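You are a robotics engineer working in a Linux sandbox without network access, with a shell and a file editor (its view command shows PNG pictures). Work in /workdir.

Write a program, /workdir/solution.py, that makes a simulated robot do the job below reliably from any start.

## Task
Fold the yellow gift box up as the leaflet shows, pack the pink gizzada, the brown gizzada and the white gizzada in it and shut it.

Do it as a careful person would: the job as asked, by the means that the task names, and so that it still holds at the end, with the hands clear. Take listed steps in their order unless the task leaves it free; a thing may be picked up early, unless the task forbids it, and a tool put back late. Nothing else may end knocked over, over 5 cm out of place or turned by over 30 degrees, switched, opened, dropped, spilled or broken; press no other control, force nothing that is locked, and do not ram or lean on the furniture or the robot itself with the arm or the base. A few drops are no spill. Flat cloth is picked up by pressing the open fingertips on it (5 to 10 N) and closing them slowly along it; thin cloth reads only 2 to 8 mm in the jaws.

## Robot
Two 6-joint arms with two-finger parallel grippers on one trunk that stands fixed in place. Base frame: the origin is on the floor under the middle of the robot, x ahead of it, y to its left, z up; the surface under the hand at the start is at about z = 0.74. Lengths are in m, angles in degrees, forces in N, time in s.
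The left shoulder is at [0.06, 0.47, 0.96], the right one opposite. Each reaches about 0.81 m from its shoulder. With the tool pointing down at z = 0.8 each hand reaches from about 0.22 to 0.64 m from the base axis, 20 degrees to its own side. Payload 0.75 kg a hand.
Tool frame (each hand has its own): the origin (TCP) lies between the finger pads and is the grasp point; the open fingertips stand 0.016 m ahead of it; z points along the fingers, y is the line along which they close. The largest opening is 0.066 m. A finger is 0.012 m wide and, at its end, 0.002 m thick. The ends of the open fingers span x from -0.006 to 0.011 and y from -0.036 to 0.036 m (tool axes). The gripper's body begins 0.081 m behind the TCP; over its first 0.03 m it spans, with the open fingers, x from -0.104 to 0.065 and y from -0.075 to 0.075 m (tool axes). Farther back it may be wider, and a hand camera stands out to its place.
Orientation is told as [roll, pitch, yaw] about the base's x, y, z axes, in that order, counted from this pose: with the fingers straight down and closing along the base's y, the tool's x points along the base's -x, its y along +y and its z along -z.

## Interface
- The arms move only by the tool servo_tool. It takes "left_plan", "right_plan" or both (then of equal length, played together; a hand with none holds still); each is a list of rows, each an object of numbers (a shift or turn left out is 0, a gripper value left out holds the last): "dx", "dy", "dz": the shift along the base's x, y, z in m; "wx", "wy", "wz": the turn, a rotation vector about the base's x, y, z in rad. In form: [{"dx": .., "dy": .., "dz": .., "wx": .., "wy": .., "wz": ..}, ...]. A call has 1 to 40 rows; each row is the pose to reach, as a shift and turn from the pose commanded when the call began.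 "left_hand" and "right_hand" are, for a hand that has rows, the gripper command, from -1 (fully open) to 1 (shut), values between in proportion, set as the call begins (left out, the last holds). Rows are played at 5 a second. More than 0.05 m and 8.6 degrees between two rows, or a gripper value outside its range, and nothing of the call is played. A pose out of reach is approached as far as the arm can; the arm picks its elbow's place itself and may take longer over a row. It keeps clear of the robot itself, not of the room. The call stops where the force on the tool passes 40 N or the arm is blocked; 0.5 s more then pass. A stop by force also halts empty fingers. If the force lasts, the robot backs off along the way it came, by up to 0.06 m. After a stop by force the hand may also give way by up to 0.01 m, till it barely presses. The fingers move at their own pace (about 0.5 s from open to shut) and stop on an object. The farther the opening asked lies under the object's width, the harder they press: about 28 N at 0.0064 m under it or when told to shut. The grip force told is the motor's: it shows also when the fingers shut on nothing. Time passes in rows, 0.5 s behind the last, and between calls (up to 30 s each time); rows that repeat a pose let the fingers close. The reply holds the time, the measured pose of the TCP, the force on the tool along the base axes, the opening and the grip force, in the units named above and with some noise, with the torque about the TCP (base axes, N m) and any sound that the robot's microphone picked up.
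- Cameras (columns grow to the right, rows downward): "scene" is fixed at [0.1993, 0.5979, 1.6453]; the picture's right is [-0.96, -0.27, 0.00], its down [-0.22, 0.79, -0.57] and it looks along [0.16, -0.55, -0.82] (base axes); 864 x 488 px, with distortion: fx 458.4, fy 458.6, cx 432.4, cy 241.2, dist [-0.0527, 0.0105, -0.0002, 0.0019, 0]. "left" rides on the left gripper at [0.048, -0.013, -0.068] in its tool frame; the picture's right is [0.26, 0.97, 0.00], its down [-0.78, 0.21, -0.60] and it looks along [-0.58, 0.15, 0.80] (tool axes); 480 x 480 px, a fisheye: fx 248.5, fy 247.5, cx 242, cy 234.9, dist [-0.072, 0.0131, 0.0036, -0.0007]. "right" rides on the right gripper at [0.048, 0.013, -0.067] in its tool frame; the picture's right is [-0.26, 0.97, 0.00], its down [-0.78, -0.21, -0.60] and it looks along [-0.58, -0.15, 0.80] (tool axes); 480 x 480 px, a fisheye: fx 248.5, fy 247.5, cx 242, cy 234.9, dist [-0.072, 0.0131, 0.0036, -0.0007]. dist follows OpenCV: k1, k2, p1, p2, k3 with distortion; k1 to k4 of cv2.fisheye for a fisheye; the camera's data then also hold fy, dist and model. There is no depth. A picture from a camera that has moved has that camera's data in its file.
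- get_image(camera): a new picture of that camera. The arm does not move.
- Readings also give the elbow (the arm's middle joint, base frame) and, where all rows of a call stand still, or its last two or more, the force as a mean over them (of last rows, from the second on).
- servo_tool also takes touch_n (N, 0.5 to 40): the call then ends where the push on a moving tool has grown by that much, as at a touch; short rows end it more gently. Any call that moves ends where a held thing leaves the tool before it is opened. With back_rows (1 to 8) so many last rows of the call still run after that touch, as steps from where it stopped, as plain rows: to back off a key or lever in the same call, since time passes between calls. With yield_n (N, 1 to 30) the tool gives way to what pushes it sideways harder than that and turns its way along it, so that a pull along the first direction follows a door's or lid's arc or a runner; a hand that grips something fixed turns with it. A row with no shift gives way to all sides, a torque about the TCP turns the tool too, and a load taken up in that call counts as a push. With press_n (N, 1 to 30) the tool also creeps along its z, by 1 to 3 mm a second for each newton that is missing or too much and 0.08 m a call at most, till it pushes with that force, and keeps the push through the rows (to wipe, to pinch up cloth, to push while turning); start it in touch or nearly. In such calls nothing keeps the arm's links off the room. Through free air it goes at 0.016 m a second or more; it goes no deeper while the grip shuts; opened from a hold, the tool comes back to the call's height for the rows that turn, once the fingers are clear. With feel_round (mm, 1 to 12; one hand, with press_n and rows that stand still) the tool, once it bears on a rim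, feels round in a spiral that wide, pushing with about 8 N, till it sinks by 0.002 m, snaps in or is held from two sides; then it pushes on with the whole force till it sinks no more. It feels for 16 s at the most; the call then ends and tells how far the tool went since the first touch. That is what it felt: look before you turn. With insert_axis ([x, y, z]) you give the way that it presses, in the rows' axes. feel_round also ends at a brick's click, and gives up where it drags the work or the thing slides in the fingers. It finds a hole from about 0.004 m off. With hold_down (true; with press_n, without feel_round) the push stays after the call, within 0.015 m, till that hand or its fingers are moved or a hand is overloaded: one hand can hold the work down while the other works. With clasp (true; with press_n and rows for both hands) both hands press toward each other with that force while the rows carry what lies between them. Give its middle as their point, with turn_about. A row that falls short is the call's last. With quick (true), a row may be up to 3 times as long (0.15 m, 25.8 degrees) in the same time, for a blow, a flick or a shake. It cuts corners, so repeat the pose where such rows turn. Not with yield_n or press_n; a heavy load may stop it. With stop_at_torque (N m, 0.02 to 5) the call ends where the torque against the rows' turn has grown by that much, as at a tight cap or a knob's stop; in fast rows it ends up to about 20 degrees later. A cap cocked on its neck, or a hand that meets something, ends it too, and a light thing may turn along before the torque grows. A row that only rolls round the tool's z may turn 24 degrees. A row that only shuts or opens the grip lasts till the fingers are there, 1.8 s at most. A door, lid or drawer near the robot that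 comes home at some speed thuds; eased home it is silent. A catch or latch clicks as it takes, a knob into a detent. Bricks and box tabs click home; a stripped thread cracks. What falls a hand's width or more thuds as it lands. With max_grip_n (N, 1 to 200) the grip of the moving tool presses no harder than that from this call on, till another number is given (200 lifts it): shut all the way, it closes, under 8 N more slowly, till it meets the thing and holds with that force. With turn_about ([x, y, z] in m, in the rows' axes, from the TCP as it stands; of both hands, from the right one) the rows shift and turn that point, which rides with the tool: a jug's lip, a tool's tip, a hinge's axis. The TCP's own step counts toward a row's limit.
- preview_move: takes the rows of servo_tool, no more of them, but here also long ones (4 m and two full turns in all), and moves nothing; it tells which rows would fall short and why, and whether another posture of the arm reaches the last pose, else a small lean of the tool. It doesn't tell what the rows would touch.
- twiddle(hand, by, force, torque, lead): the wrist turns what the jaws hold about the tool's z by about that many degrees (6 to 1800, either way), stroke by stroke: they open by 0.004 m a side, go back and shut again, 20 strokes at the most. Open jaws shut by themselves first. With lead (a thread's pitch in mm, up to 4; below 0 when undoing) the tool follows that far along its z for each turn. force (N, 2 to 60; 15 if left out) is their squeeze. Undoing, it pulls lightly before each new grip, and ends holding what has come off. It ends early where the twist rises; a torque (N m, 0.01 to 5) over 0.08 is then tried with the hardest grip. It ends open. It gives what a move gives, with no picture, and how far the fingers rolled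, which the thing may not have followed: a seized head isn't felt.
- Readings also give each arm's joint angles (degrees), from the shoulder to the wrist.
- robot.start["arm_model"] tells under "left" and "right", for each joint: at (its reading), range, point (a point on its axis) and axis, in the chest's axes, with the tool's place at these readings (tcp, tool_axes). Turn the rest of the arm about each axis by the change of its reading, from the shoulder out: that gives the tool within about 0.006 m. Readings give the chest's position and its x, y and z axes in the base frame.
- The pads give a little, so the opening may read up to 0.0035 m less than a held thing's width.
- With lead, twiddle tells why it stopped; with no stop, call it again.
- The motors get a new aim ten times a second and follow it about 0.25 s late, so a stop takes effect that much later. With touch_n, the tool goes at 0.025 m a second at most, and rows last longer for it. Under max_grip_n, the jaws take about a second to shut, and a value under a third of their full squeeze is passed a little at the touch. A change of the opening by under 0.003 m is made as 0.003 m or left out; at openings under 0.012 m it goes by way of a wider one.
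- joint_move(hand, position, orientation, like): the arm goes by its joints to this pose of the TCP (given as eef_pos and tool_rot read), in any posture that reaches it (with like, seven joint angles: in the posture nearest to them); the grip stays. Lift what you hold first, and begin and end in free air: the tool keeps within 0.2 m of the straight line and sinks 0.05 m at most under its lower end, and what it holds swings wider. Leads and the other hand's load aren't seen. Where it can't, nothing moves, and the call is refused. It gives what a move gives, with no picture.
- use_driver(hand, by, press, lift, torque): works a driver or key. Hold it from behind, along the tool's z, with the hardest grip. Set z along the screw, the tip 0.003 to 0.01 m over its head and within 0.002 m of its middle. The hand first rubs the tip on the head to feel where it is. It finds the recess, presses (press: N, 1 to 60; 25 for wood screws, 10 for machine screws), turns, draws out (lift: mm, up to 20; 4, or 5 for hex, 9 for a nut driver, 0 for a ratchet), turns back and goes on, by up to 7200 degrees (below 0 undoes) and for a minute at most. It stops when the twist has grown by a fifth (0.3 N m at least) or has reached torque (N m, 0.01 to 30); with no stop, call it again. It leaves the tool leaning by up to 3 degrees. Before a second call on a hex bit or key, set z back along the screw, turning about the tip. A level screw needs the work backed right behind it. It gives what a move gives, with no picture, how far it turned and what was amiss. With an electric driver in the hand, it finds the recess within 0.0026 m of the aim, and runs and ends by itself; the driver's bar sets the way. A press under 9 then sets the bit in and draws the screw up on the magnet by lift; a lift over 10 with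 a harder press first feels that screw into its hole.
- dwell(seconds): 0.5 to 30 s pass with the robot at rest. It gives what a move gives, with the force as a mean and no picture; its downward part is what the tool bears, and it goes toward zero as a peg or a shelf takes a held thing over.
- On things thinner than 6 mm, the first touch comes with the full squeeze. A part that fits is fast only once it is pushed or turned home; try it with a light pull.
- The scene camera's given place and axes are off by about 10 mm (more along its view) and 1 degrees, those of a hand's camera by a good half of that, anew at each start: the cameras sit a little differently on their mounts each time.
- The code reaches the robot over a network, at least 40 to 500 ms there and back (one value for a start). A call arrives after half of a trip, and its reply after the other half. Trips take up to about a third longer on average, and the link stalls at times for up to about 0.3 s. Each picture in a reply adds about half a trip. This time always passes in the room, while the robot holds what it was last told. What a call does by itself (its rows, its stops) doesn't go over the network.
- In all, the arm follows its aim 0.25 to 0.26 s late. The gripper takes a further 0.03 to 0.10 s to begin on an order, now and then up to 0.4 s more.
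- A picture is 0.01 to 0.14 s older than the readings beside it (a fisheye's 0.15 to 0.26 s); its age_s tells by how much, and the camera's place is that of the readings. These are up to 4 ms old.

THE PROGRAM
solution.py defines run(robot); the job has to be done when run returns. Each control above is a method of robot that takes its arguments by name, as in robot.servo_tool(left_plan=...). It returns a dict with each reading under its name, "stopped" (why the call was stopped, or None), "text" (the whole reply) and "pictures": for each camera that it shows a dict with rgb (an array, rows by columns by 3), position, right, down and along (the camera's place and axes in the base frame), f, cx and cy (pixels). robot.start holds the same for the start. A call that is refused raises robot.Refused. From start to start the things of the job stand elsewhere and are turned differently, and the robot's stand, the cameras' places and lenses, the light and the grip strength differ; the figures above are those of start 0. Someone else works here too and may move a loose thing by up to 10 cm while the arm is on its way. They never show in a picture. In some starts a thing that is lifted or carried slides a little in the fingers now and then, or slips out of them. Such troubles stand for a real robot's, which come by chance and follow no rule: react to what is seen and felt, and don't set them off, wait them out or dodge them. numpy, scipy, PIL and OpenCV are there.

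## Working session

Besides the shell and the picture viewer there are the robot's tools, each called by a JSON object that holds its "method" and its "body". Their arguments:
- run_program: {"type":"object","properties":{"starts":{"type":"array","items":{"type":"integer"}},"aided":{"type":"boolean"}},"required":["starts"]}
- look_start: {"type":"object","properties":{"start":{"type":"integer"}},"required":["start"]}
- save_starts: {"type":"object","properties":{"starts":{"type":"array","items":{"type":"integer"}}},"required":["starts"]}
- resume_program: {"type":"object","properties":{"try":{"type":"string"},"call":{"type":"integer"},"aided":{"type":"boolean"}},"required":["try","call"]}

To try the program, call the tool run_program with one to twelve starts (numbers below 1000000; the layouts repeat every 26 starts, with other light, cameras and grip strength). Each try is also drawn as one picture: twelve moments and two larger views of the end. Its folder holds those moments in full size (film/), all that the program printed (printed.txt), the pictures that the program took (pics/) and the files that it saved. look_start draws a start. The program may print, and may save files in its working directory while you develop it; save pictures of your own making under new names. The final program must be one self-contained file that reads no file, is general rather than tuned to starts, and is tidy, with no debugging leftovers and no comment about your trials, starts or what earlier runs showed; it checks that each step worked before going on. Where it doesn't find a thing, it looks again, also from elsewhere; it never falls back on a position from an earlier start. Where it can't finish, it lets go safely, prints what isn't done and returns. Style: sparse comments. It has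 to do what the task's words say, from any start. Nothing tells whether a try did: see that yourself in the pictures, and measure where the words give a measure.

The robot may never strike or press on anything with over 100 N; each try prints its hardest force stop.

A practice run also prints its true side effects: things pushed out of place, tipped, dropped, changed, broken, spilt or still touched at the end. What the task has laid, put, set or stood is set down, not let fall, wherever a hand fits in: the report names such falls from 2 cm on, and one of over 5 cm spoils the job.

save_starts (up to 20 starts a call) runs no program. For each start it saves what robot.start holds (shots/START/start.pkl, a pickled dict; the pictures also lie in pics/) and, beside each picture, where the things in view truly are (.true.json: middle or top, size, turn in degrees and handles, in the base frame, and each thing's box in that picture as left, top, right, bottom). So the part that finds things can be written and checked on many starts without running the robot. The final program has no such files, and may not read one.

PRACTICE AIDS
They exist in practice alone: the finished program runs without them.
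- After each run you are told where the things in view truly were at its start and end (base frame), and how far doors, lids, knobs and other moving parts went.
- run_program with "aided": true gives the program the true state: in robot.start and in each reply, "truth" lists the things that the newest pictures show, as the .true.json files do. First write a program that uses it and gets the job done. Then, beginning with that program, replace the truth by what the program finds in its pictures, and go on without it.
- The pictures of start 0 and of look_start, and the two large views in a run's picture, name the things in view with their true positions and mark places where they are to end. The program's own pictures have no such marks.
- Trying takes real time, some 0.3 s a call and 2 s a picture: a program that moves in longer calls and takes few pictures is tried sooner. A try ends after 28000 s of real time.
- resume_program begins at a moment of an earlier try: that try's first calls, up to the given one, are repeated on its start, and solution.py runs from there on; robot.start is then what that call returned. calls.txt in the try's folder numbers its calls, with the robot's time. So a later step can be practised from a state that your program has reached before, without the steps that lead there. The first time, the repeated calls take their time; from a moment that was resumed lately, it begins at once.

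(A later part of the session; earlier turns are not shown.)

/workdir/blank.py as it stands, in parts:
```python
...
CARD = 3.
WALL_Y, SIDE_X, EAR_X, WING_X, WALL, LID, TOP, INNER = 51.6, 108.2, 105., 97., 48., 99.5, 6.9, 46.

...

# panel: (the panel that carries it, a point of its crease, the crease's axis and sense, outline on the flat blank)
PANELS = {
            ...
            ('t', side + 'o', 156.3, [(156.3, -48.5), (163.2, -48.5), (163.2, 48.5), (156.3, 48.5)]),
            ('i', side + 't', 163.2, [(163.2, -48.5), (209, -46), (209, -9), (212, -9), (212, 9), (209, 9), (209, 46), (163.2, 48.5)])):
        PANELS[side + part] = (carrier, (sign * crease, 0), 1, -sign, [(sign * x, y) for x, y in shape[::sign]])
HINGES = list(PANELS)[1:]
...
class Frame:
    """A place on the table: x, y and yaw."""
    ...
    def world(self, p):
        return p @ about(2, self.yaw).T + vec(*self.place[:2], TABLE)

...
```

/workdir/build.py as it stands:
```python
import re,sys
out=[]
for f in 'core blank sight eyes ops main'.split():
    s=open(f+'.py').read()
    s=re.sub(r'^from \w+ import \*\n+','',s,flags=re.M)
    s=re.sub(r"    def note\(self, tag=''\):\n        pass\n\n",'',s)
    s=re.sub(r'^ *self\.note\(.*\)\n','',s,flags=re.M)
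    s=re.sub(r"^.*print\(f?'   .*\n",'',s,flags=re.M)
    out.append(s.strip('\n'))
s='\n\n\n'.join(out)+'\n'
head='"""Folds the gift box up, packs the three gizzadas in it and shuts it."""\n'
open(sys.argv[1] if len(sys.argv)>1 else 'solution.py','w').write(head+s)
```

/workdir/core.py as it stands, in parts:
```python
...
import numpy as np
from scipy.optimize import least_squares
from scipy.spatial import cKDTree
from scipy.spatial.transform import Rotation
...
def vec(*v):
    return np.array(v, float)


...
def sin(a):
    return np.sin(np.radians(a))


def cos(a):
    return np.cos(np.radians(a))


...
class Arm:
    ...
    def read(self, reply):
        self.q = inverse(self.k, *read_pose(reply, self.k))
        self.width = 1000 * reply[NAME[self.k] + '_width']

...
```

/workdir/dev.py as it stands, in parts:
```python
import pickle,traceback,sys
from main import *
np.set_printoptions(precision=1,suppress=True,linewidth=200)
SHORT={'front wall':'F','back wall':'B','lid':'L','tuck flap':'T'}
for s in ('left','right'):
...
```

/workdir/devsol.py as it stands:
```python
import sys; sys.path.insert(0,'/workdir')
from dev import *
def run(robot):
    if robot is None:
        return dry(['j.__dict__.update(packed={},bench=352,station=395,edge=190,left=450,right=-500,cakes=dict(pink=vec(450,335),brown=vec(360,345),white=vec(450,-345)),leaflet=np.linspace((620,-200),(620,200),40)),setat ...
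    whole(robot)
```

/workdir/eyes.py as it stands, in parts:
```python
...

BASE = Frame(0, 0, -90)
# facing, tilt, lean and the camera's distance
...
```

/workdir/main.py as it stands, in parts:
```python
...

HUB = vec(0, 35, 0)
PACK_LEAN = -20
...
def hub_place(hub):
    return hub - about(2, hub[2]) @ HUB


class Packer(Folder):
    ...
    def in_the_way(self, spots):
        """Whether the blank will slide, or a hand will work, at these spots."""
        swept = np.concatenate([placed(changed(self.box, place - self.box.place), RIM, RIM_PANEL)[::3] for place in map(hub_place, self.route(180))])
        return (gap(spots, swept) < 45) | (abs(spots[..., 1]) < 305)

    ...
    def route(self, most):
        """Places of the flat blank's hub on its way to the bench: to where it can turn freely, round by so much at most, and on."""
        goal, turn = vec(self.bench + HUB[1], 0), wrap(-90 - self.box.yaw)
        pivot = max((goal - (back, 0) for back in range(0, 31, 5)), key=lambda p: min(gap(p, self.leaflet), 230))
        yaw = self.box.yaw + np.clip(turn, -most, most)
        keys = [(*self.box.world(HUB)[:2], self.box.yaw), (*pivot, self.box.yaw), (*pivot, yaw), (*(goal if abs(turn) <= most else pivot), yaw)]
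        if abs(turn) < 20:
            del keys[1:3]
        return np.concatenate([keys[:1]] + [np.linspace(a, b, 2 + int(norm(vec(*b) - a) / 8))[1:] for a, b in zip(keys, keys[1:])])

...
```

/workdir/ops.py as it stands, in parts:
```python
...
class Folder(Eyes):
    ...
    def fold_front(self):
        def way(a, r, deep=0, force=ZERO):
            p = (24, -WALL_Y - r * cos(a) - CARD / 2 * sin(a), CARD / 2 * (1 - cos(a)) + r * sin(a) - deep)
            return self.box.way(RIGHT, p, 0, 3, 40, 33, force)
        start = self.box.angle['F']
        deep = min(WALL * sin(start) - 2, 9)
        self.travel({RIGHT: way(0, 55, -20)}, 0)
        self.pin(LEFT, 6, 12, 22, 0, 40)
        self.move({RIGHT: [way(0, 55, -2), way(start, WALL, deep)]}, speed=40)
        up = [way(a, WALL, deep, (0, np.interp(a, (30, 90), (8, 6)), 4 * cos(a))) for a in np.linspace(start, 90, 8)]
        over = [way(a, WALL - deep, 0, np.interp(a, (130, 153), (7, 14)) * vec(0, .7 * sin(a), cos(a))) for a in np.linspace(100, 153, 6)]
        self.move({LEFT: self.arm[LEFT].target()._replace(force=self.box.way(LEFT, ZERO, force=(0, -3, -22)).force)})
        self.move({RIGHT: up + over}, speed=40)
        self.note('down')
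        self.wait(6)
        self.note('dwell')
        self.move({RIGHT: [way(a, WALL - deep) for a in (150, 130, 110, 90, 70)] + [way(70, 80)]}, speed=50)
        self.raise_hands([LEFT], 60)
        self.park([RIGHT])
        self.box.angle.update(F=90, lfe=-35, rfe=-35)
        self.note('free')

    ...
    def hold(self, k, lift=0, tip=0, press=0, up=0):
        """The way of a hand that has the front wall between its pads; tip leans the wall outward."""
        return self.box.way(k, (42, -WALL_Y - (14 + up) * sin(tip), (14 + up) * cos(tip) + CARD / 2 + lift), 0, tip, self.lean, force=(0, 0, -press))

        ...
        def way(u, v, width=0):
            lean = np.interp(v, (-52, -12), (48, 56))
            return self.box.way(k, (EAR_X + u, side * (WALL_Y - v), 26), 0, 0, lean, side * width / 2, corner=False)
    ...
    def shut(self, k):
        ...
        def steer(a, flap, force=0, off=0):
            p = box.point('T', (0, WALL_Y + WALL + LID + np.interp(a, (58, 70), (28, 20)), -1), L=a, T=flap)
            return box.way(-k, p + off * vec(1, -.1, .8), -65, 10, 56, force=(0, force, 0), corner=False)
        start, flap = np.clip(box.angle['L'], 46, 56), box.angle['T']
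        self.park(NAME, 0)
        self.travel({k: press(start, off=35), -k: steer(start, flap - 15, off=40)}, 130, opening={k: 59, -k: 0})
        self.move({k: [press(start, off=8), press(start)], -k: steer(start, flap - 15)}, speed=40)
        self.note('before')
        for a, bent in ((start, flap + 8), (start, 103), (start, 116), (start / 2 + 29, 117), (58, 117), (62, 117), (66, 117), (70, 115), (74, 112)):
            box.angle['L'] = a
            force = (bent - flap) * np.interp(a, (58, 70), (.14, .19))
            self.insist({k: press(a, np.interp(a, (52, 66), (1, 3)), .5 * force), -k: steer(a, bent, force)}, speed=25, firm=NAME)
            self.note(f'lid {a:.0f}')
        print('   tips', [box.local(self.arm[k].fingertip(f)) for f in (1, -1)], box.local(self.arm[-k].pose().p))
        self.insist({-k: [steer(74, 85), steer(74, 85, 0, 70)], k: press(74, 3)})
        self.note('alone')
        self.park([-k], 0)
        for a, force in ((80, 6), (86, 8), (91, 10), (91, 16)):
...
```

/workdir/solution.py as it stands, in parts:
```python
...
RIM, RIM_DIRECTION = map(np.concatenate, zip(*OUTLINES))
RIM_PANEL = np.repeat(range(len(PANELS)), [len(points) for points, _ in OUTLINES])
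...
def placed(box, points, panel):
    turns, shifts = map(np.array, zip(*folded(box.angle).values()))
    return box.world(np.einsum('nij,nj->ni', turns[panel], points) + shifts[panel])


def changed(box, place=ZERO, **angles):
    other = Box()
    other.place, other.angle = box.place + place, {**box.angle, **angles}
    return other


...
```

```bash
cd /workdir && grep -n "INNER\|SIDE_X\|\bTOP\b" dev.py geo.py t*.py | head; python3 - <<'E'
def sub(f,a,b):
    s=open(f).read(); assert s.count(a)==1,(f,a,s.count(a)); open(f,'w').write(s.replace(a,b))
sub('core.py','from scipy.optimize import least_squares\n','')
sub('dev.py','from main import *\n','from main import *\nfrom scipy.optimize import least_squares\n')
sub('blank.py','WALL_Y, SIDE_X, EAR_X, WING_X, WALL, LID, TOP, INNER = 51.6, 108.2, 105., 97., 48., 99.5, 6.9, 46.','WALL_Y, EAR_X, WING_X, WALL, LID = 51.6, 105., 97., 48., 99.5')
sub('blank.py',"# panel: (the panel that carries it,","""# F, B, L, T: front wall, back wall, lid and tuck flap. On either side (l, r): fe and be, the walls' ears; w, the lid's wing;
# o, t, i: the side strip's outer wall, top and inner wall.
# panel: (the panel that carries it,""")
sub('blank.py',"""            ('i', side + 't', 163.2, [(163.2, -48.5), (209, -46), (209, -9), (212, -9), (212, 9), (209, 9), (209, 46), (163.2, 48.5)])):""",
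"""            ('i', side + 't', 163.2, [(163.2, -48.5), (209, -46), (209, -9), (212, -9),
                                      (212, 9), (209, 9), (209, 46), (163.2, 48.5)])):""")
sub('eyes.py','BASE = Frame(0, 0, -90)','# ---------------------------------------------------------------- looking\n\nBASE = Frame(0, 0, -90)')
sub('main.py','HUB = vec(0, 35, 0)','# ---------------------------------------------------------------- shifting the blank and the gizzadas\n\nHUB = vec(0, 35, 0)')
sub('ops.py',"""        over = [way(a, WALL - deep, 0, np.interp(a, (130, 153), (7, 14)) * vec(0, .7 * sin(a), cos(a))) for a in np.linspace(100, 153, 6)]""",
"""        over = [way(a, WALL - deep, 0, np.interp(a, (130, 153), (7, 14)) * vec(0, .7 * sin(a), cos(a)))
                for a in np.linspace(100, 153, 6)]""")
sub('ops.py',"""        return self.box.way(k, (42, -WALL_Y - (14 + up) * sin(tip), (14 + up) * cos(tip) + CARD / 2 + lift), 0, tip, self.lean, force=(0, 0, -press))""",
"""        p = 42, -WALL_Y - (14 + up) * sin(tip), (14 + up) * cos(tip) + CARD / 2 + lift
        return self.box.way(k, p, 0, tip, self.lean, force=(0, 0, -press))""")
sub('ops.py',"""        for a, bent in ((start, flap + 8), (start, 103), (start, 116), (start / 2 + 29, 117), (58, 117), (62, 117), (66, 117), (70, 115), (74, 112)):""",
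"""        for a, bent in ((start, flap + 8), (start, 103), (start, 116), (start / 2 + 29, 117),
                        (58, 117), (62, 117), (66, 117), (70, 115), (74, 112)):""")
sub('main.py',"""        swept = np.concatenate([placed(changed(self.box, place - self.box.place), RIM, RIM_PANEL)[::3] for place in map(hub_place, self.route(180))])
""","""        boxes = [changed(self.box, hub_place(hub) - self.box.place) for hub in self.route(180)]
        swept = np.concatenate([placed(box, RIM, RIM_PANEL)[::3] for box in boxes])
""")
sub('main.py',"""        keys = [(*self.box.world(HUB)[:2], self.box.yaw), (*pivot, self.box.yaw), (*pivot, yaw), (*(goal if abs(turn) <= most else pivot), yaw)]
""","""        end = goal if abs(turn) <= most else pivot
        keys = [(*self.box.world(HUB)[:2], self.box.yaw), (*pivot, self.box.yaw), (*pivot, yaw), (*end, yaw)]
""")
E
cp devsol.py solution.py; ./d.sh 2>&1 | tail -5; cat d.sh
```

```text
   tips [array([-14.2,   2. ,  54. ]), array([ 8. , 54.6, 39. ])]
   ~ 294 R.cam/L=8
   ~ 295 R.f-/L=-11 R.f-/T=-8 R.f+/T=-3 R.f-/F=-2 R.f+/F=-2 R.f-/rw=2
   ~ 304 R.f-/L=-11 R.f-/T=-8 R.f+/T=-3 R.f-/F=-2 R.f+/F=-2 R.f-/rw=2
== dry setattr(j,"attempt",lambda *a:(print(j.task),Job.attempt(j,*a))),j.work(),j.spread(0,5),j.reseat_side(LEFT) 304
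cd /workdir; python3 -c "import solution; solution.run(None)" 2>&1 | tail -${1:-40}
```

```bash
cd /workdir && python3 build.py && python3 -c "import solution" && wc -l solution.py && grep -n "print(" solution.py
```

```text
1525 solution.py
1501:            print(f'While trying to {self.task}: {trouble}.')
1522:        print('The box is folded, packed and shut.')
1525:        print(f'Not done: could not {job.task} ({trouble}), so the box is not folded, packed and shut.')
```

{"method": "run_program", "body": {"starts": [30,31,35,36,39,40,42,44,45,46,48,51]}}

```text
start 30: the program ran to its end; ended at 850 s after 518 calls; force stops 0; side effects: none; picture: runs/079_start30/film.png
truly, at the start (base frame, m): yellow gift box middle [0.358, -0.022, 0.741], turned -119.0 degrees; pink gizzada middle [0.406, 0.279, 0.749], turned 165.0 degrees; yellow gift box inside top [0.362, -0.024, 0.743], turned -119.0 degrees; brown gizzada middle [0.523, 0.225, 0.749], turned -115.0 degrees; white gizzada middle [0.294, -0.312, 0.749], turned 106.0 degrees; yellow gift box left front ear middle [0.356, 0.125, 0.741], turned to -0.0 degrees (shut 90.0, open 0.0); yellow gift box left inner wall middle [0.449, 0.14, 0.741], turned to 0.0 degrees (shut 90.0, open 0.0); yellow gift box left wall top middle [0.436, 0.117, 0.741], turned to 0.0 degrees (shut 90.0, open 0.0); yellow gift box left outer wall middle [0.423, 0.093, 0.741], turned to -0.0 degrees (shut 90.0, open 0.0); yellow gift box right outer wall middle [0.294, -0.138, 0.741], turned to -0.0 degrees (shut 90.0, open 0.0); yellow gift box right back ear middle [0.361, -0.169, 0.741], turned to 0.0 degrees (shut 90.0, open 0.0); yellow gift box right wall top middle [0.28, -0.162, 0.741],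 turned to 0.0 degrees (shut 90.0, open 0.0); yellow gift box right inner wall middle [0.268, -0.185, 0.741], turned to 0.0 degrees (shut 90.0, open 0.0); yellow gift box left back ear middle [0.485, 0.053, 0.741], turned to 0.0 degrees (shut 90.0, open 0.0); yellow gift box right front ear middle [0.232, -0.097, 0.741], turned to -0.0 degrees (shut 90.0, open 0.0); yellow gift box front wall middle [0.293, 0.014, 0.741], turned to 0.0 degrees (shut 90.0, open 0.0)
truly, at the end (base frame, m): yellow gift box inside top [0.398, 0.017, 0.743], turned -89.0 degrees; yellow gift box left wall top middle [0.391, 0.122, 0.79], turned to 82.8 degrees (shut 90.0, open 0.0); yellow gift box right wall top middle [0.397, -0.089, 0.79], turned to 82.5 degrees (shut 90.0, open 0.0); yellow gift box left lid wing middle [0.391, 0.112, 0.77], turned to 96.3 degrees (shut 90.0, open 0.0); yellow gift box right lid wing middle [0.396, -0.078, 0.77], turned to 96.1 degrees (shut 90.0, open 0.0); yellow gift box left outer wall middle [0.391, 0.125, 0.766], turned to 89.4 degrees (shut 90.0, open 0.0); yellow gift box left inner wall middle [0.391, 0.118, 0.767], turned to 96.3 degrees (shut 90.0, open 0.0); yellow gift box right outer wall middle [0.397, -0.092, 0.766], turned to 89.5 degrees (shut 90.0, open 0.0); yellow gift box right inner wall middle [0.396, -0.085, 0.767], turned to 96.6 degrees (shut 90.0, open 0.0); yellow gift box lid middle [0.394, 0.017, 0.787], turned to 91.1 degrees (shut 90.0, open 0.0); yellow gift box back wall middle [0.445, 0.018, 0.766], turned to 91.6 degrees (shut 90.0, open 0.0); yellow gift box tuck flap middle [0.345, 0.015, 0.764], turned to 88.4 degrees (shut 90.0, open 0.0); yellow gift box front wall middle [0.342, 0.015, 0.765], turned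 to 88.9 degrees (shut 90.0, open 0.0); gift box leaflet middle [0.758, 0.03, 0.873], turned -85.0 degrees
truly, parts that move: yellow gift box left front ear turns from 90 (shut) to 0 (open) degrees: -0 at the start, -71.2 to 172 on the way, 89.4 at the end; yellow gift box left inner wall turns from 90 (shut) to 0 (open) degrees: 0 at the start, -0.1 to 108.1 on the way, 96.3 at the end; yellow gift box left wall top turns from 90 (shut) to 0 (open) degrees: 0 at the start, 0 to 99.1 on the way, 82.8 at the end; yellow gift box left outer wall turns from 90 (shut) to 0 (open) degrees: -0 at the start, -0 to 90.8 on the way, 89.4 at the end; yellow gift box right outer wall turns from 90 (shut) to 0 (open) degrees: -0 at the start, -1.2 to 90.8 on the way, 89.5 at the end; yellow gift box right back ear turns from 90 (shut) to 0 (open) degrees: 0 at the start, -64.3 to 172 on the way, 89.4 at the end; yellow gift box right wall top turns from 90 (shut) to 0 (open) degrees: 0 at the start, 0 to 99.1 on the way, 82.5 at the end; yellow gift box right inner wall turns from 90 (shut) to 0 (open) degrees: 0 at the start, 0 to 106.6 on the way, 96.6 at the end
The box is folded, packed and shut.

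start 31: the program ran to its end; ended at 937 s after 552 calls; force stops 0; side effects: none; picture: runs/079_start31/film.png
truly, at the start (base frame, m): yellow gift box middle [0.358, -0.045, 0.741], turned -96.0 degrees; pink gizzada middle [0.639, 0.155, 0.749], turned -47.0 degrees; yellow gift box inside top [0.362, -0.046, 0.743], turned -96.0 degrees; brown gizzada middle [0.51, 0.246, 0.749], turned -167.0 degrees; white gizzada middle [0.548, -0.268, 0.749], turned 155.0 degrees; yellow gift box left wall top middle [0.373, 0.114, 0.741], turned to 0.0 degrees (shut 90.0, open 0.0); yellow gift box left front ear middle [0.296, 0.088, 0.741], turned to -0.0 degrees (shut 90.0, open 0.0); yellow gift box left outer wall middle [0.371, 0.087, 0.741], turned to -0.0 degrees (shut 90.0, open 0.0); yellow gift box left inner wall middle [0.376, 0.14, 0.741], turned to 0.0 degrees (shut 90.0, open 0.0); yellow gift box left back ear middle [0.444, 0.074, 0.741], turned to 0.0 degrees (shut 90.0, open 0.0); yellow gift box front wall middle [0.283, -0.038, 0.741], turned to 0.0 degrees (shut 90.0, open 0.0); yellow gift box right outer wall middle [0.345, -0.177, 0.741], turned to -0.0 degrees (shut 90.0, open 0.0); yellow gift box right front ear middle [0.272, -0.164, 0.741], turned to -0.0 degrees (shut 90.0, open 0.0); yellow gift box right wall top middle [0.343, -0.204, 0.741], turned to 0.0 degrees (shut 90.0, open 0.0); yellow gift box back wall middle [0.433, -0.052, 0.741], turned to -0.0 degrees (shut 90.0, open 0.0); yellow gift box left lid wing middle [0.519, 0.054, 0.741], turned to 0.0 degrees (shut 90.0, open 0.0)
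truly, at the end (base frame, m): yellow gift box right wall top middle [0.403, -0.084, 0.79], turned to 83.3 degrees (shut 90.0, open 0.0); yellow gift box left wall top middle [0.4, 0.127, 0.79], turned to 81.6 degrees (shut 90.0, open 0.0); yellow gift box right lid wing middle [0.403, -0.074, 0.77], turned to 96.1 degrees (shut 90.0, open 0.0); yellow gift box left lid wing middle [0.4, 0.117, 0.77], turned to 96.4 degrees (shut 90.0, open 0.0); yellow gift box right outer wall middle [0.403, -0.087, 0.766], turned to 89.4 degrees (shut 90.0, open 0.0); yellow gift box right inner wall middle [0.403, -0.08, 0.767], turned to 95.8 degrees (shut 90.0, open 0.0); yellow gift box left inner wall middle [0.4, 0.123, 0.767], turned to 97.4 degrees (shut 90.0, open 0.0); yellow gift box left outer wall middle [0.4, 0.13, 0.766], turned to 89.5 degrees (shut 90.0, open 0.0); yellow gift box lid middle [0.402, 0.022, 0.787], turned to 91.1 degrees (shut 90.0, open 0.0); yellow gift box back wall middle [0.452, 0.022, 0.766], turned to 91.6 degrees (shut 90.0, open 0.0); yellow gift box tuck flap middle [0.352, 0.021, 0.764], turned to 88.4 degrees (shut 90.0, open 0.0); yellow gift box front wall middle [0.349, 0.021, 0.765], turned to 88.9 degrees (shut 90.0, open 0.0); gift box leaflet middle [0.837, -0.067, 0.873], turned -98.0 degrees
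truly, parts that move: yellow gift box left wall top turns from 90 (shut) to 0 (open) degrees: 0 at the start, 0 to 99 on the way, 81.6 at the end; yellow gift box left front ear turns from 90 (shut) to 0 (open) degrees: -0 at the start, -67 to 172 on the way, 89.4 at the end; yellow gift box left outer wall turns from 90 (shut) to 0 (open) degrees: -0 at the start, -0 to 90.8 on the way, 89.5 at the end; yellow gift box left inner wall turns from 90 (shut) to 0 (open) degrees: 0 at the start, 0 to 109.6 on the way, 97.4 at the end; yellow gift box left back ear turns from 90 (shut) to 0 (open) degrees: 0 at the start, -58.5 to 172 on the way, 89.4 at the end; yellow gift box front wall turns from 90 (shut) to 0 (open) degrees: 0 at the start, 0 to 157.3 on the way, 88.9 at the end; yellow gift box right outer wall turns from 90 (shut) to 0 (open) degrees: -0 at the start, -1.6 to 90.7 on the way, 89.4 at the end; yellow gift box right front ear turns from 90 (shut) to 0 (open) degrees: -0 at the start, -67 to 172 on the way, 89.4 at the end
While trying to set the brown gizzada aside: the brown gizzada is no longer where it was.
The box is folded, packed and shut.

start 35: the program ran to its end; ended at 1066 s after 563 calls; force stops 0; side effects: none; picture: runs/079_start35/film.png
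truly, at the start (base frame, m): yellow gift box middle [0.39, 0.009, 0.741], turned -93.0 degrees; pink gizzada middle [0.375, 0.29, 0.749], turned -70.0 degrees; yellow gift box inside top [0.394, 0.009, 0.743], turned -93.0 degrees; brown gizzada middle [0.549, 0.278, 0.749], turned -145.0 degrees; white gizzada middle [0.43, -0.284, 0.749], turned -139.0 degrees; yellow gift box left inner wall middle [0.4, 0.195, 0.741], turned to 0.0 degrees (shut 90.0, open 0.0); yellow gift box left wall top middle [0.399, 0.169, 0.741], turned to 0.0 degrees (shut 90.0, open 0.0); yellow gift box left outer wall middle [0.397, 0.141, 0.741], turned to -0.0 degrees (shut 90.0, open 0.0); yellow gift box right front ear middle [0.309, -0.114, 0.741], turned to -0.0 degrees (shut 90.0, open 0.0); yellow gift box left back ear middle [0.471, 0.132, 0.741], turned to 0.0 degrees (shut 90.0, open 0.0); yellow gift box left front ear middle [0.323, 0.14, 0.741], turned to -0.0 degrees (shut 90.0, open 0.0); yellow gift box right outer wall middle [0.383, -0.123, 0.741], turned to -0.0 degrees (shut 90.0, open 0.0); yellow gift box right wall top middle [0.382, -0.151, 0.741], turned to 0.0 degrees (shut 90.0, open 0.0); yellow gift box right inner wall middle [0.38, -0.177, 0.741], turned to 0.0 degrees (shut 90.0, open 0.0); yellow gift box front wall middle [0.315, 0.013, 0.741], turned to 0.0 degrees (shut 90.0, open 0.0); yellow gift box left lid wing middle [0.547, 0.115, 0.741], turned to 0.0 degrees (shut 90.0, open 0.0)
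truly, at the end (base frame, m): yellow gift box left wall top middle [0.395, 0.128, 0.79], turned to 83.6 degrees (shut 90.0, open 0.0); yellow gift box right wall top middle [0.398, -0.083, 0.79], turned to 81.7 degrees (shut 90.0, open 0.0); yellow gift box left lid wing middle [0.395, 0.117, 0.77], turned to 97.3 degrees (shut 90.0, open 0.0); yellow gift box left outer wall middle [0.395, 0.131, 0.766], turned to 89.4 degrees (shut 90.0, open 0.0); yellow gift box left inner wall middle [0.395, 0.124, 0.767], turned to 95.5 degrees (shut 90.0, open 0.0); yellow gift box right lid wing middle [0.398, -0.072, 0.77], turned to 97.5 degrees (shut 90.0, open 0.0); yellow gift box right inner wall middle [0.398, -0.079, 0.767], turned to 97.4 degrees (shut 90.0, open 0.0); yellow gift box right outer wall middle [0.398, -0.086, 0.766], turned to 89.5 degrees (shut 90.0, open 0.0); yellow gift box lid middle [0.397, 0.023, 0.787], turned to 91.1 degrees (shut 90.0, open 0.0); yellow gift box back wall middle [0.447, 0.023, 0.766], turned to 91.6 degrees (shut 90.0, open 0.0); yellow gift box front wall middle [0.344, 0.022, 0.765], turned to 88.9 degrees (shut 90.0, open 0.0); gift box leaflet middle [0.743, 0.047, 0.873], turned -96.0 degrees
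truly, parts that move: yellow gift box left inner wall turns from 90 (shut) to 0 (open) degrees: 0 at the start, 0 to 108.3 on the way, 95.5 at the end; yellow gift box left wall top turns from 90 (shut) to 0 (open) degrees: 0 at the start, 0 to 98 on the way, 83.6 at the end; yellow gift box left outer wall turns from 90 (shut) to 0 (open) degrees: -0 at the start, -0 to 90.9 on the way, 89.4 at the end; yellow gift box right front ear turns from 90 (shut) to 0 (open) degrees: -0 at the start, -70.4 to 172 on the way, 89.4 at the end; yellow gift box left back ear turns from 90 (shut) to 0 (open) degrees: 0 at the start, -21.7 to 172 on the way, 89.4 at the end; yellow gift box left front ear turns from 90 (shut) to 0 (open) degrees: -0 at the start, -70.4 to 172 on the way, 89.4 at the end; yellow gift box right outer wall turns from 90 (shut) to 0 (open) degrees: -0 at the start, -1.7 to 90.8 on the way, 89.5 at the end; yellow gift box right wall top turns from 90 (shut) to 0 (open) degrees: 0 at the start, 0 to 98.9 on the way, 81.7 at the end
While trying to pack the pink gizzada: the pink gizzada is no longer where it was.
The box is folded, packed and shut.

start 36: the program ran to its end; ended at 869 s after 524 calls; force stops 0; side effects: none; picture: runs/079_start36/film.png
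truly, at the start (base frame, m): yellow gift box middle [0.408, -0.062, 0.741], turned -15.0 degrees; pink gizzada middle [0.297, 0.216, 0.749], turned -22.0 degrees; yellow gift box inside top [0.409, -0.058, 0.743], turned -15.0 degrees; brown gizzada middle [0.457, 0.236, 0.749], turned 16.0 degrees; white gizzada middle [0.403, -0.35, 0.749], turned -44.0 degrees; yellow gift box left front ear middle [0.267, -0.101, 0.741], turned to -0.0 degrees (shut 90.0, open 0.0); yellow gift box front wall middle [0.389, -0.135, 0.741], turned to 0.0 degrees (shut 90.0, open 0.0); yellow gift box left lid wing middle [0.337, 0.113, 0.741], turned to 0.0 degrees (shut 90.0, open 0.0); yellow gift box left back ear middle [0.305, 0.042, 0.741], turned to 0.0 degrees (shut 90.0, open 0.0); yellow gift box left outer wall middle [0.28, -0.028, 0.741], turned to -0.0 degrees (shut 90.0, open 0.0); yellow gift box left wall top middle [0.254, -0.021, 0.741], turned to -0.0 degrees (shut 90.0, open 0.0); yellow gift box left inner wall middle [0.228, -0.015, 0.741], turned to -0.0 degrees (shut 90.0, open 0.0); yellow gift box right front ear middle [0.512, -0.166, 0.741], turned to -0.0 degrees (shut 90.0, open 0.0); yellow gift box lid middle [0.447, 0.082, 0.741], turned to -0.0 degrees (shut 90.0, open 0.0); yellow gift box back wall middle [0.428, 0.011, 0.741], turned to -0.0 degrees (shut 90.0, open 0.0); yellow gift box tuck flap middle [0.465, 0.15, 0.741], turned to 0.0 degrees (shut 90.0, open 0.0)
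truly, at the end (base frame, m): yellow gift box right wall top middle [0.4, -0.088, 0.79], turned to 81.9 degrees (shut 90.0, open 0.0); yellow gift box left wall top middle [0.398, 0.122, 0.79], turned to 79.4 degrees (shut 90.0, open 0.0); yellow gift box right lid wing middle [0.399, -0.078, 0.77], turned to 96.4 degrees (shut 90.0, open 0.0); yellow gift box left lid wing middle [0.398, 0.112, 0.77], turned to 95.8 degrees (shut 90.0, open 0.0); yellow gift box right inner wall middle [0.4, -0.085, 0.767], turned to 97.2 degrees (shut 90.0, open 0.0); yellow gift box right outer wall middle [0.4, -0.092, 0.766], turned to 89.5 degrees (shut 90.0, open 0.0); yellow gift box left inner wall middle [0.398, 0.118, 0.768], turned to 99.6 degrees (shut 90.0, open 0.0); yellow gift box left outer wall middle [0.397, 0.125, 0.766], turned to 89.5 degrees (shut 90.0, open 0.0); yellow gift box lid middle [0.399, 0.017, 0.787], turned to 91.1 degrees (shut 90.0, open 0.0); yellow gift box back wall middle [0.449, 0.017, 0.766], turned to 91.6 degrees (shut 90.0, open 0.0); yellow gift box front wall middle [0.347, 0.016, 0.765], turned to 88.9 degrees (shut 90.0, open 0.0); gift box leaflet middle [0.761, -0.067, 0.873], turned -105.0 degrees
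truly, parts that move: yellow gift box left front ear turns from 90 (shut) to 0 (open) degrees: -0 at the start, -74.9 to 172 on the way, 89.4 at the end; yellow gift box front wall turns from 90 (shut) to 0 (open) degrees: 0 at the start, 0 to 159.7 on the way, 88.9 at the end; yellow gift box left lid wing turns from 90 (shut) to 0 (open) degrees: 0 at the start, 0 to 172 on the way, 95.8 at the end; yellow gift box left back ear turns from 90 (shut) to 0 (open) degrees: 0 at the start, -69.5 to 172 on the way, 89.5 at the end; yellow gift box left outer wall turns from 90 (shut) to 0 (open) degrees: -0 at the start, -0 to 90.7 on the way, 89.5 at the end; yellow gift box left wall top turns from 90 (shut) to 0 (open) degrees: -0 at the start, -0 to 99.2 on the way, 79.4 at the end; yellow gift box left inner wall turns from 90 (shut) to 0 (open) degrees: -0 at the start, -0 to 107 on the way, 99.6 at the end; yellow gift box right front ear turns from 90 (shut) to 0 (open) degrees: -0 at the start, -74.9 to 172 on the way, 89.4 at the end
The box is folded, packed and shut.

start 39: the program ran to its end; ended at 964 s after 546 calls; force stops 0; side effects: none; picture: runs/079_start39/film.png
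truly, at the start (base frame, m): yellow gift box middle [0.352, 0.008, 0.741], turned -115.0 degrees; pink gizzada middle [0.406, 0.35, 0.749], turned -25.0 degrees; yellow gift box inside top [0.355, 0.006, 0.743], turned -115.0 degrees; brown gizzada middle [0.225, 0.3, 0.749], turned 37.0 degrees; white gizzada middle [0.375, -0.305, 0.749], turned -77.0 degrees; yellow gift box right front ear middle [0.23, -0.075, 0.741], turned to -0.0 degrees (shut 90.0, open 0.0); yellow gift box right outer wall middle [0.295, -0.112, 0.741], turned to -0.0 degrees (shut 90.0, open 0.0); yellow gift box front wall middle [0.284, 0.04, 0.741], turned to 0.0 degrees (shut 90.0, open 0.0); yellow gift box right wall top middle [0.283, -0.137, 0.741], turned to 0.0 degrees (shut 90.0, open 0.0); yellow gift box left inner wall middle [0.431, 0.176, 0.741], turned to 0.0 degrees (shut 90.0, open 0.0); yellow gift box right inner wall middle [0.272, -0.161, 0.741], turned to 0.0 degrees (shut 90.0, open 0.0); yellow gift box right back ear middle [0.364, -0.139, 0.741], turned to 0.0 degrees (shut 90.0, open 0.0); yellow gift box back wall middle [0.42, -0.025, 0.741], turned to -0.0 degrees (shut 90.0, open 0.0); yellow gift box left front ear middle [0.339, 0.154, 0.741], turned to -0.0 degrees (shut 90.0, open 0.0); yellow gift box left wall top middle [0.42, 0.152, 0.741], turned to 0.0 degrees (shut 90.0, open 0.0); yellow gift box left outer wall middle [0.408, 0.127, 0.741], turned to -0.0 degrees (shut 90.0, open 0.0)
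truly, at the end (base frame, m): yellow gift box middle [0.405, 0.017, 0.741], turned -89.0 degrees; yellow gift box inside top [0.409, 0.017, 0.743], turned -89.0 degrees; yellow gift box left wall top middle [0.404, 0.123, 0.79], turned to 82.1 degrees (shut 90.0, open 0.0); yellow gift box right wall top middle [0.406, -0.088, 0.79], turned to 81.4 degrees (shut 90.0, open 0.0); yellow gift box left lid wing middle [0.404, 0.112, 0.77], turned to 97.0 degrees (shut 90.0, open 0.0); yellow gift box left inner wall middle [0.404, 0.119, 0.767], turned to 96.9 degrees (shut 90.0, open 0.0); yellow gift box left outer wall middle [0.404, 0.126, 0.766], turned to 89.5 degrees (shut 90.0, open 0.0); yellow gift box right lid wing middle [0.406, -0.078, 0.77], turned to 96.6 degrees (shut 90.0, open 0.0); yellow gift box right inner wall middle [0.406, -0.084, 0.767], turned to 97.7 degrees (shut 90.0, open 0.0); yellow gift box right outer wall middle [0.406, -0.091, 0.766], turned to 89.5 degrees (shut 90.0, open 0.0); yellow gift box lid middle [0.405, 0.017, 0.787], turned to 91.1 degrees (shut 90.0, open 0.0); yellow gift box back wall middle [0.456, 0.018, 0.766], turned to 91.6 degrees (shut 90.0, open 0.0); yellow gift box front wall middle [0.353, 0.017, 0.765], turned to 88.9 degrees (shut 90.0, open 0.0); gift box leaflet middle [0.727, 0.004, 0.873], turned -88.0 degrees
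truly, parts that move: yellow gift box right front ear turns from 90 (shut) to 0 (open) degrees: -0 at the start, -72.1 to 172 on the way, 89.4 at the end; yellow gift box right outer wall turns from 90 (shut) to 0 (open) degrees: -0 at the start, -2.6 to 90.7 on the way, 89.5 at the end; yellow gift box front wall turns from 90 (shut) to 0 (open) degrees: 0 at the start, 0 to 158.8 on the way, 88.9 at the end; yellow gift box right wall top turns from 90 (shut) to 0 (open) degrees: 0 at the start, 0 to 99 on the way, 81.4 at the end; yellow gift box left inner wall turns from 90 (shut) to 0 (open) degrees: 0 at the start, 0 to 106.8 on the way, 96.9 at the end; yellow gift box right inner wall turns from 90 (shut) to 0 (open) degrees: 0 at the start, 0 to 109.5 on the way, 97.7 at the end; yellow gift box right back ear turns from 90 (shut) to 0 (open) degrees: 0 at the start, -47 to 172 on the way, 89.5 at the end; yellow gift box back wall turns from 90 (shut) to 0 (open) degrees: -0 at the start, -0 to 152.9 on the way, 91.6 at the end
While trying to pack the pink gizzada: the pink gizzada is no longer where it was.
The box is folded, packed and shut.

start 40: the program ran to its end; ended at 935 s after 538 calls; force stops 0; side effects: none; picture: runs/079_start40/film.png
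truly, at the start (base frame, m): yellow gift box middle [0.345, -0.048, 0.741], turned -79.0 degrees; pink gizzada middle [0.252, 0.244, 0.749], turned -43.0 degrees; yellow gift box inside top [0.349, -0.047, 0.743], turned -79.0 degrees; brown gizzada middle [0.356, 0.319, 0.749], turned 166.0 degrees; white gizzada middle [0.271, -0.307, 0.749], turned -172.0 degrees; yellow gift box right outer wall middle [0.37, -0.178, 0.741], turned to -0.0 degrees (shut 90.0, open 0.0); yellow gift box right wall top middle [0.375, -0.205, 0.741], turned to 0.0 degrees (shut 90.0, open 0.0); yellow gift box right back ear middle [0.442, -0.158, 0.741], turned to 0.0 degrees (shut 90.0, open 0.0); yellow gift box right inner wall middle [0.38, -0.231, 0.741], turned to 0.0 degrees (shut 90.0, open 0.0); yellow gift box right front ear middle [0.296, -0.186, 0.741], turned to -0.0 degrees (shut 90.0, open 0.0); yellow gift box left inner wall middle [0.31, 0.135, 0.741], turned to 0.0 degrees (shut 90.0, open 0.0); yellow gift box left wall top middle [0.315, 0.109, 0.741], turned to 0.0 degrees (shut 90.0, open 0.0); yellow gift box left outer wall middle [0.32, 0.083, 0.741], turned to -0.0 degrees (shut 90.0, open 0.0); yellow gift box left back ear middle [0.394, 0.091, 0.741], turned to 0.0 degrees (shut 90.0, open 0.0); yellow gift box back wall middle [0.419, -0.033, 0.741], turned to -0.0 degrees (shut 90.0, open 0.0); yellow gift box right lid wing middle [0.514, -0.131, 0.741], turned to 0.0 degrees (shut 90.0, open 0.0)
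truly, at the end (base frame, m): yellow gift box right wall top middle [0.396, -0.096, 0.79], turned to 79.7 degrees (shut 90.0, open 0.0); yellow gift box left wall top middle [0.391, 0.115, 0.79], turned to 81.8 degrees (shut 90.0, open 0.0); yellow gift box right lid wing middle [0.395, -0.085, 0.77], turned to 96.6 degrees (shut 90.0, open 0.0); yellow gift box right inner wall middle [0.395, -0.092, 0.767], turned to 99.3 degrees (shut 90.0, open 0.0); yellow gift box left lid wing middle [0.392, 0.105, 0.77], turned to 96.8 degrees (shut 90.0, open 0.0); yellow gift box right outer wall middle [0.396, -0.099, 0.766], turned to 89.5 degrees (shut 90.0, open 0.0); yellow gift box left inner wall middle [0.392, 0.111, 0.767], turned to 97.3 degrees (shut 90.0, open 0.0); yellow gift box left outer wall middle [0.391, 0.118, 0.766], turned to 89.5 degrees (shut 90.0, open 0.0); yellow gift box lid middle [0.394, 0.01, 0.787], turned to 91.1 degrees (shut 90.0, open 0.0); yellow gift box back wall middle [0.444, 0.011, 0.766], turned to 91.6 degrees (shut 90.0, open 0.0); yellow gift box front wall middle [0.342, 0.009, 0.765], turned to 88.9 degrees (shut 90.0, open 0.0); gift box leaflet middle [0.769, -0.138, 0.873], turned -94.0 degrees
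truly, parts that move: yellow gift box right outer wall turns from 90 (shut) to 0 (open) degrees: -0 at the start, -1.7 to 90.8 on the way, 89.5 at the end; yellow gift box right wall top turns from 90 (shut) to 0 (open) degrees: 0 at the start, 0 to 98.8 on the way, 79.7 at the end; yellow gift box right back ear turns from 90 (shut) to 0 (open) degrees: 0 at the start, -21.6 to 172 on the way, 89.5 at the end; yellow gift box right inner wall turns from 90 (shut) to 0 (open) degrees: 0 at the start, 0 to 107.1 on the way, 99.3 at the end; yellow gift box right front ear turns from 90 (shut) to 0 (open) degrees: -0 at the start, -69.4 to 172 on the way, 89.4 at the end; yellow gift box left inner wall turns from 90 (shut) to 0 (open) degrees: 0 at the start, -0.1 to 99.6 on the way, 97.3 at the end; yellow gift box left wall top turns from 90 (shut) to 0 (open) degrees: 0 at the start, -0.1 to 98.5 on the way, 81.8 at the end; yellow gift box left outer wall turns from 90 (shut) to 0 (open) degrees: -0 at the start, -0 to 90.8 on the way, 89.5 at the end
The box is folded, packed and shut.

start 42: the program ran to its end; ended at 1130 s after 591 calls; force stops 1, the hardest at 40 N; side effects: none; picture: runs/079_start42/film.png
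truly, at the start (base frame, m): yellow gift box middle [0.365, 0.013, 0.741], turned 136.0 degrees; pink gizzada middle [0.465, 0.203, 0.749], turned 1.0 degrees; yellow gift box inside top [0.362, 0.011, 0.743], turned 136.0 degrees; brown gizzada middle [0.505, 0.32, 0.749], turned -68.0 degrees; white gizzada middle [0.356, -0.292, 0.749], turned -32.0 degrees; yellow gift box right front ear middle [0.326, 0.155, 0.741], turned to -0.0 degrees (shut 90.0, open 0.0); yellow gift box right wall top middle [0.251, 0.125, 0.741], turned to -0.0 degrees (shut 90.0, open 0.0); yellow gift box right outer wall middle [0.271, 0.106, 0.741], turned to -0.0 degrees (shut 90.0, open 0.0); yellow gift box right inner wall middle [0.232, 0.144, 0.741], turned to -0.0 degrees (shut 90.0, open 0.0); yellow gift box front wall middle [0.418, 0.067, 0.741], turned to 0.0 degrees (shut 90.0, open 0.0); yellow gift box left lid wing middle [0.341, -0.174, 0.741], turned to 0.0 degrees (shut 90.0, open 0.0); yellow gift box left back ear middle [0.404, -0.129, 0.741], turned to 0.0 degrees (shut 90.0, open 0.0); yellow gift box lid middle [0.26, -0.093, 0.741], turned to -0.0 degrees (shut 90.0, open 0.0); yellow gift box back wall middle [0.312, -0.041, 0.741], turned to -0.0 degrees (shut 90.0, open 0.0); yellow gift box tuck flap middle [0.211, -0.143, 0.741], turned to 0.0 degrees (shut 90.0, open 0.0); yellow gift box right back ear middle [0.223, 0.049, 0.741], turned to 0.0 degrees (shut 90.0, open 0.0)
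truly, at the end (base frame, m): yellow gift box right wall top middle [0.396, -0.084, 0.79], turned to 81.9 degrees (shut 90.0, open 0.0); yellow gift box left wall top middle [0.396, 0.126, 0.79], turned to 82.2 degrees (shut 90.0, open 0.0); yellow gift box right lid wing middle [0.396, -0.074, 0.77], turned to 97.1 degrees (shut 90.0, open 0.0); yellow gift box right inner wall middle [0.396, -0.081, 0.767], turned to 97.1 degrees (shut 90.0, open 0.0); yellow gift box right outer wall middle [0.396, -0.088, 0.766], turned to 89.5 degrees (shut 90.0, open 0.0); yellow gift box left lid wing middle [0.395, 0.116, 0.77], turned to 96.8 degrees (shut 90.0, open 0.0); yellow gift box left inner wall middle [0.396, 0.122, 0.767], turned to 96.9 degrees (shut 90.0, open 0.0); yellow gift box left outer wall middle [0.395, 0.129, 0.766], turned to 89.5 degrees (shut 90.0, open 0.0); yellow gift box lid middle [0.396, 0.021, 0.787], turned to 91.1 degrees (shut 90.0, open 0.0); yellow gift box back wall middle [0.447, 0.021, 0.766], turned to 91.6 degrees (shut 90.0, open 0.0); yellow gift box tuck flap middle [0.347, 0.021, 0.764], turned to 88.4 degrees (shut 90.0, open 0.0); yellow gift box front wall middle [0.344, 0.021, 0.765], turned to 88.9 degrees (shut 90.0, open 0.0); gift box leaflet middle [0.783, -0.021, 0.873], turned -92.0 degrees
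truly, parts that move: yellow gift box right front ear turns from 90 (shut) to 0 (open) degrees: -0 at the start, -68.3 to 172 on the way, 89.4 at the end; yellow gift box right wall top turns from 90 (shut) to 0 (open) degrees: -0 at the start, -0 to 99.1 on the way, 81.9 at the end; yellow gift box right outer wall turns from 90 (shut) to 0 (open) degrees: -0 at the start, -4.2 to 90.7 on the way, 89.5 at the end; yellow gift box right inner wall turns from 90 (shut) to 0 (open) degrees: -0 at the start, -0 to 109.6 on the way, 97.1 at the end; yellow gift box front wall turns from 90 (shut) to 0 (open) degrees: 0 at the start, 0 to 157.7 on the way, 88.9 at the end; yellow gift box left lid wing turns from 90 (shut) to 0 (open) degrees: 0 at the start, 0 to 172 on the way, 96.8 at the end; yellow gift box left back ear turns from 90 (shut) to 0 (open) degrees: 0 at the start, -69.5 to 172 on the way, 89.4 at the end; yellow gift box lid turns from 90 (shut) to 0 (open) degrees: -0 at the start, -13.7 to 91.1 on the way, 91.1 at the end
While trying to lift the front wall: a move was cut short (stopped in row 1 (right hand): the force on the tool passed its limit at 40 N (the readings are from after the stop); the commanded pose is now the measured one).
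While trying to pack the brown gizzada: the brown gizzada is no longer where it was.
The box is folded, packed and shut.

start 44: the program ran to its end; ended at 1006 s after 615 calls; force stops 0; side effects: none; picture: runs/079_start44/film.png
truly, at the start (base frame, m): yellow gift box middle [0.435, -0.011, 0.741], turned 138.0 degrees; pink gizzada middle [0.303, 0.284, 0.749], turned -36.0 degrees; yellow gift box inside top [0.432, -0.014, 0.743], turned 138.0 degrees; brown gizzada middle [0.395, 0.292, 0.749], turned 24.0 degrees; white gizzada middle [0.316, -0.309, 0.749], turned 116.0 degrees; yellow gift box lid middle [0.334, -0.121, 0.741], turned to -0.0 degrees (shut 90.0, open 0.0); yellow gift box back wall middle [0.384, -0.067, 0.741], turned to -0.0 degrees (shut 90.0, open 0.0); yellow gift box tuck flap middle [0.287, -0.173, 0.741], turned to -0.0 degrees (shut 90.0, open 0.0); yellow gift box right front ear middle [0.391, 0.129, 0.741], turned to -0.0 degrees (shut 90.0, open 0.0); yellow gift box right lid wing middle [0.249, -0.045, 0.741], turned to 0.0 degrees (shut 90.0, open 0.0); yellow gift box left lid wing middle [0.418, -0.199, 0.741], turned to 0.0 degrees (shut 90.0, open 0.0); yellow gift box right back ear middle [0.291, 0.02, 0.741], turned to 0.0 degrees (shut 90.0, open 0.0); yellow gift box left back ear middle [0.479, -0.151, 0.741], turned to 0.0 degrees (shut 90.0, open 0.0); yellow gift box right inner wall middle [0.298, 0.115, 0.741], turned to 0.0 degrees (shut 90.0, open 0.0); yellow gift box right wall top middle [0.317, 0.097, 0.741], turned to 0.0 degrees (shut 90.0, open 0.0); yellow gift box right outer wall middle [0.337, 0.078, 0.741], turned to -0.0 degrees (shut 90.0, open 0.0)
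truly, at the end (base frame, m): yellow gift box middle [0.4, 0.021, 0.741], turned -89.0 degrees; pink gizzada middle [0.402, 0.084, 0.752], turned 176.0 degrees; yellow gift box inside top [0.404, 0.021, 0.743], turned -89.0 degrees; brown gizzada middle [0.411, -0.038, 0.752], turned 31.0 degrees; white gizzada middle [0.401, 0.022, 0.752], turned -157.0 degrees; yellow gift box right lid wing middle [0.434, -0.071, 0.84], turned to 103.4 degrees (shut 90.0, open 0.0); yellow gift box left lid wing middle [0.429, 0.117, 0.84], turned to 96.1 degrees (shut 90.0, open 0.0); yellow gift box tuck flap middle [0.426, 0.022, 0.891], turned to 82.2 degrees (shut 90.0, open 0.0); yellow gift box right wall top middle [0.402, -0.084, 0.79], turned to 81.4 degrees (shut 90.0, open 0.0); yellow gift box left wall top middle [0.397, 0.126, 0.79], turned to 81.9 degrees (shut 90.0, open 0.0); yellow gift box lid middle [0.448, 0.022, 0.839], turned to 1.6 degrees (shut 90.0, open 0.0); yellow gift box right inner wall middle [0.402, -0.08, 0.767], turned to 97.7 degrees (shut 90.0, open 0.0); yellow gift box right outer wall middle [0.402, -0.087, 0.766], turned to 89.5 degrees (shut 90.0, open 0.0); yellow gift box left inner wall middle [0.397, 0.123, 0.767], turned to 97.2 degrees (shut 90.0, open 0.0); yellow gift box left outer wall middle [0.397, 0.13, 0.766], turned to 89.5 degrees (shut 90.0, open 0.0); yellow gift box back wall middle [0.451, 0.022, 0.766], turned to 90.7 degrees (shut 90.0, open 0.0)
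truly, parts that move: yellow gift box lid turns from 90 (shut) to 0 (open) degrees: -0 at the start, -4.8 to 7.4 on the way, 1.6 at the end; yellow gift box back wall turns from 90 (shut) to 0 (open) degrees: -0 at the start, -0 to 151.9 on the way, 90.7 at the end; yellow gift box tuck flap turns from 90 (shut) to 0 (open) degrees: -0 at the start, -0 to 139.9 on the way, 82.2 at the end; yellow gift box right front ear turns from 90 (shut) to 0 (open) degrees: -0 at the start, -71.9 to 172 on the way, 89.4 at the end; yellow gift box right lid wing turns from 90 (shut) to 0 (open) degrees: 0 at the start, -11.4 to 172 on the way, 103.4 at the end; yellow gift box left lid wing turns from 90 (shut) to 0 (open) degrees: 0 at the start, 0 to 172 on the way, 96.1 at the end; yellow gift box right back ear turns from 90 (shut) to 0 (open) degrees: 0 at the start, -43.1 to 172 on the way, 89.4 at the end; yellow gift box left back ear turns from 90 (shut) to 0 (open) degrees: 0 at the start, -43.1 to 172 on the way, 89.4 at the end
Not done: could not fold the right wing (several attempts have failed), so the box is not folded, packed and shut.

start 45: the program ran to its end; ended at 897 s after 531 calls; force stops 0; side effects: none; picture: runs/079_start45/film.png
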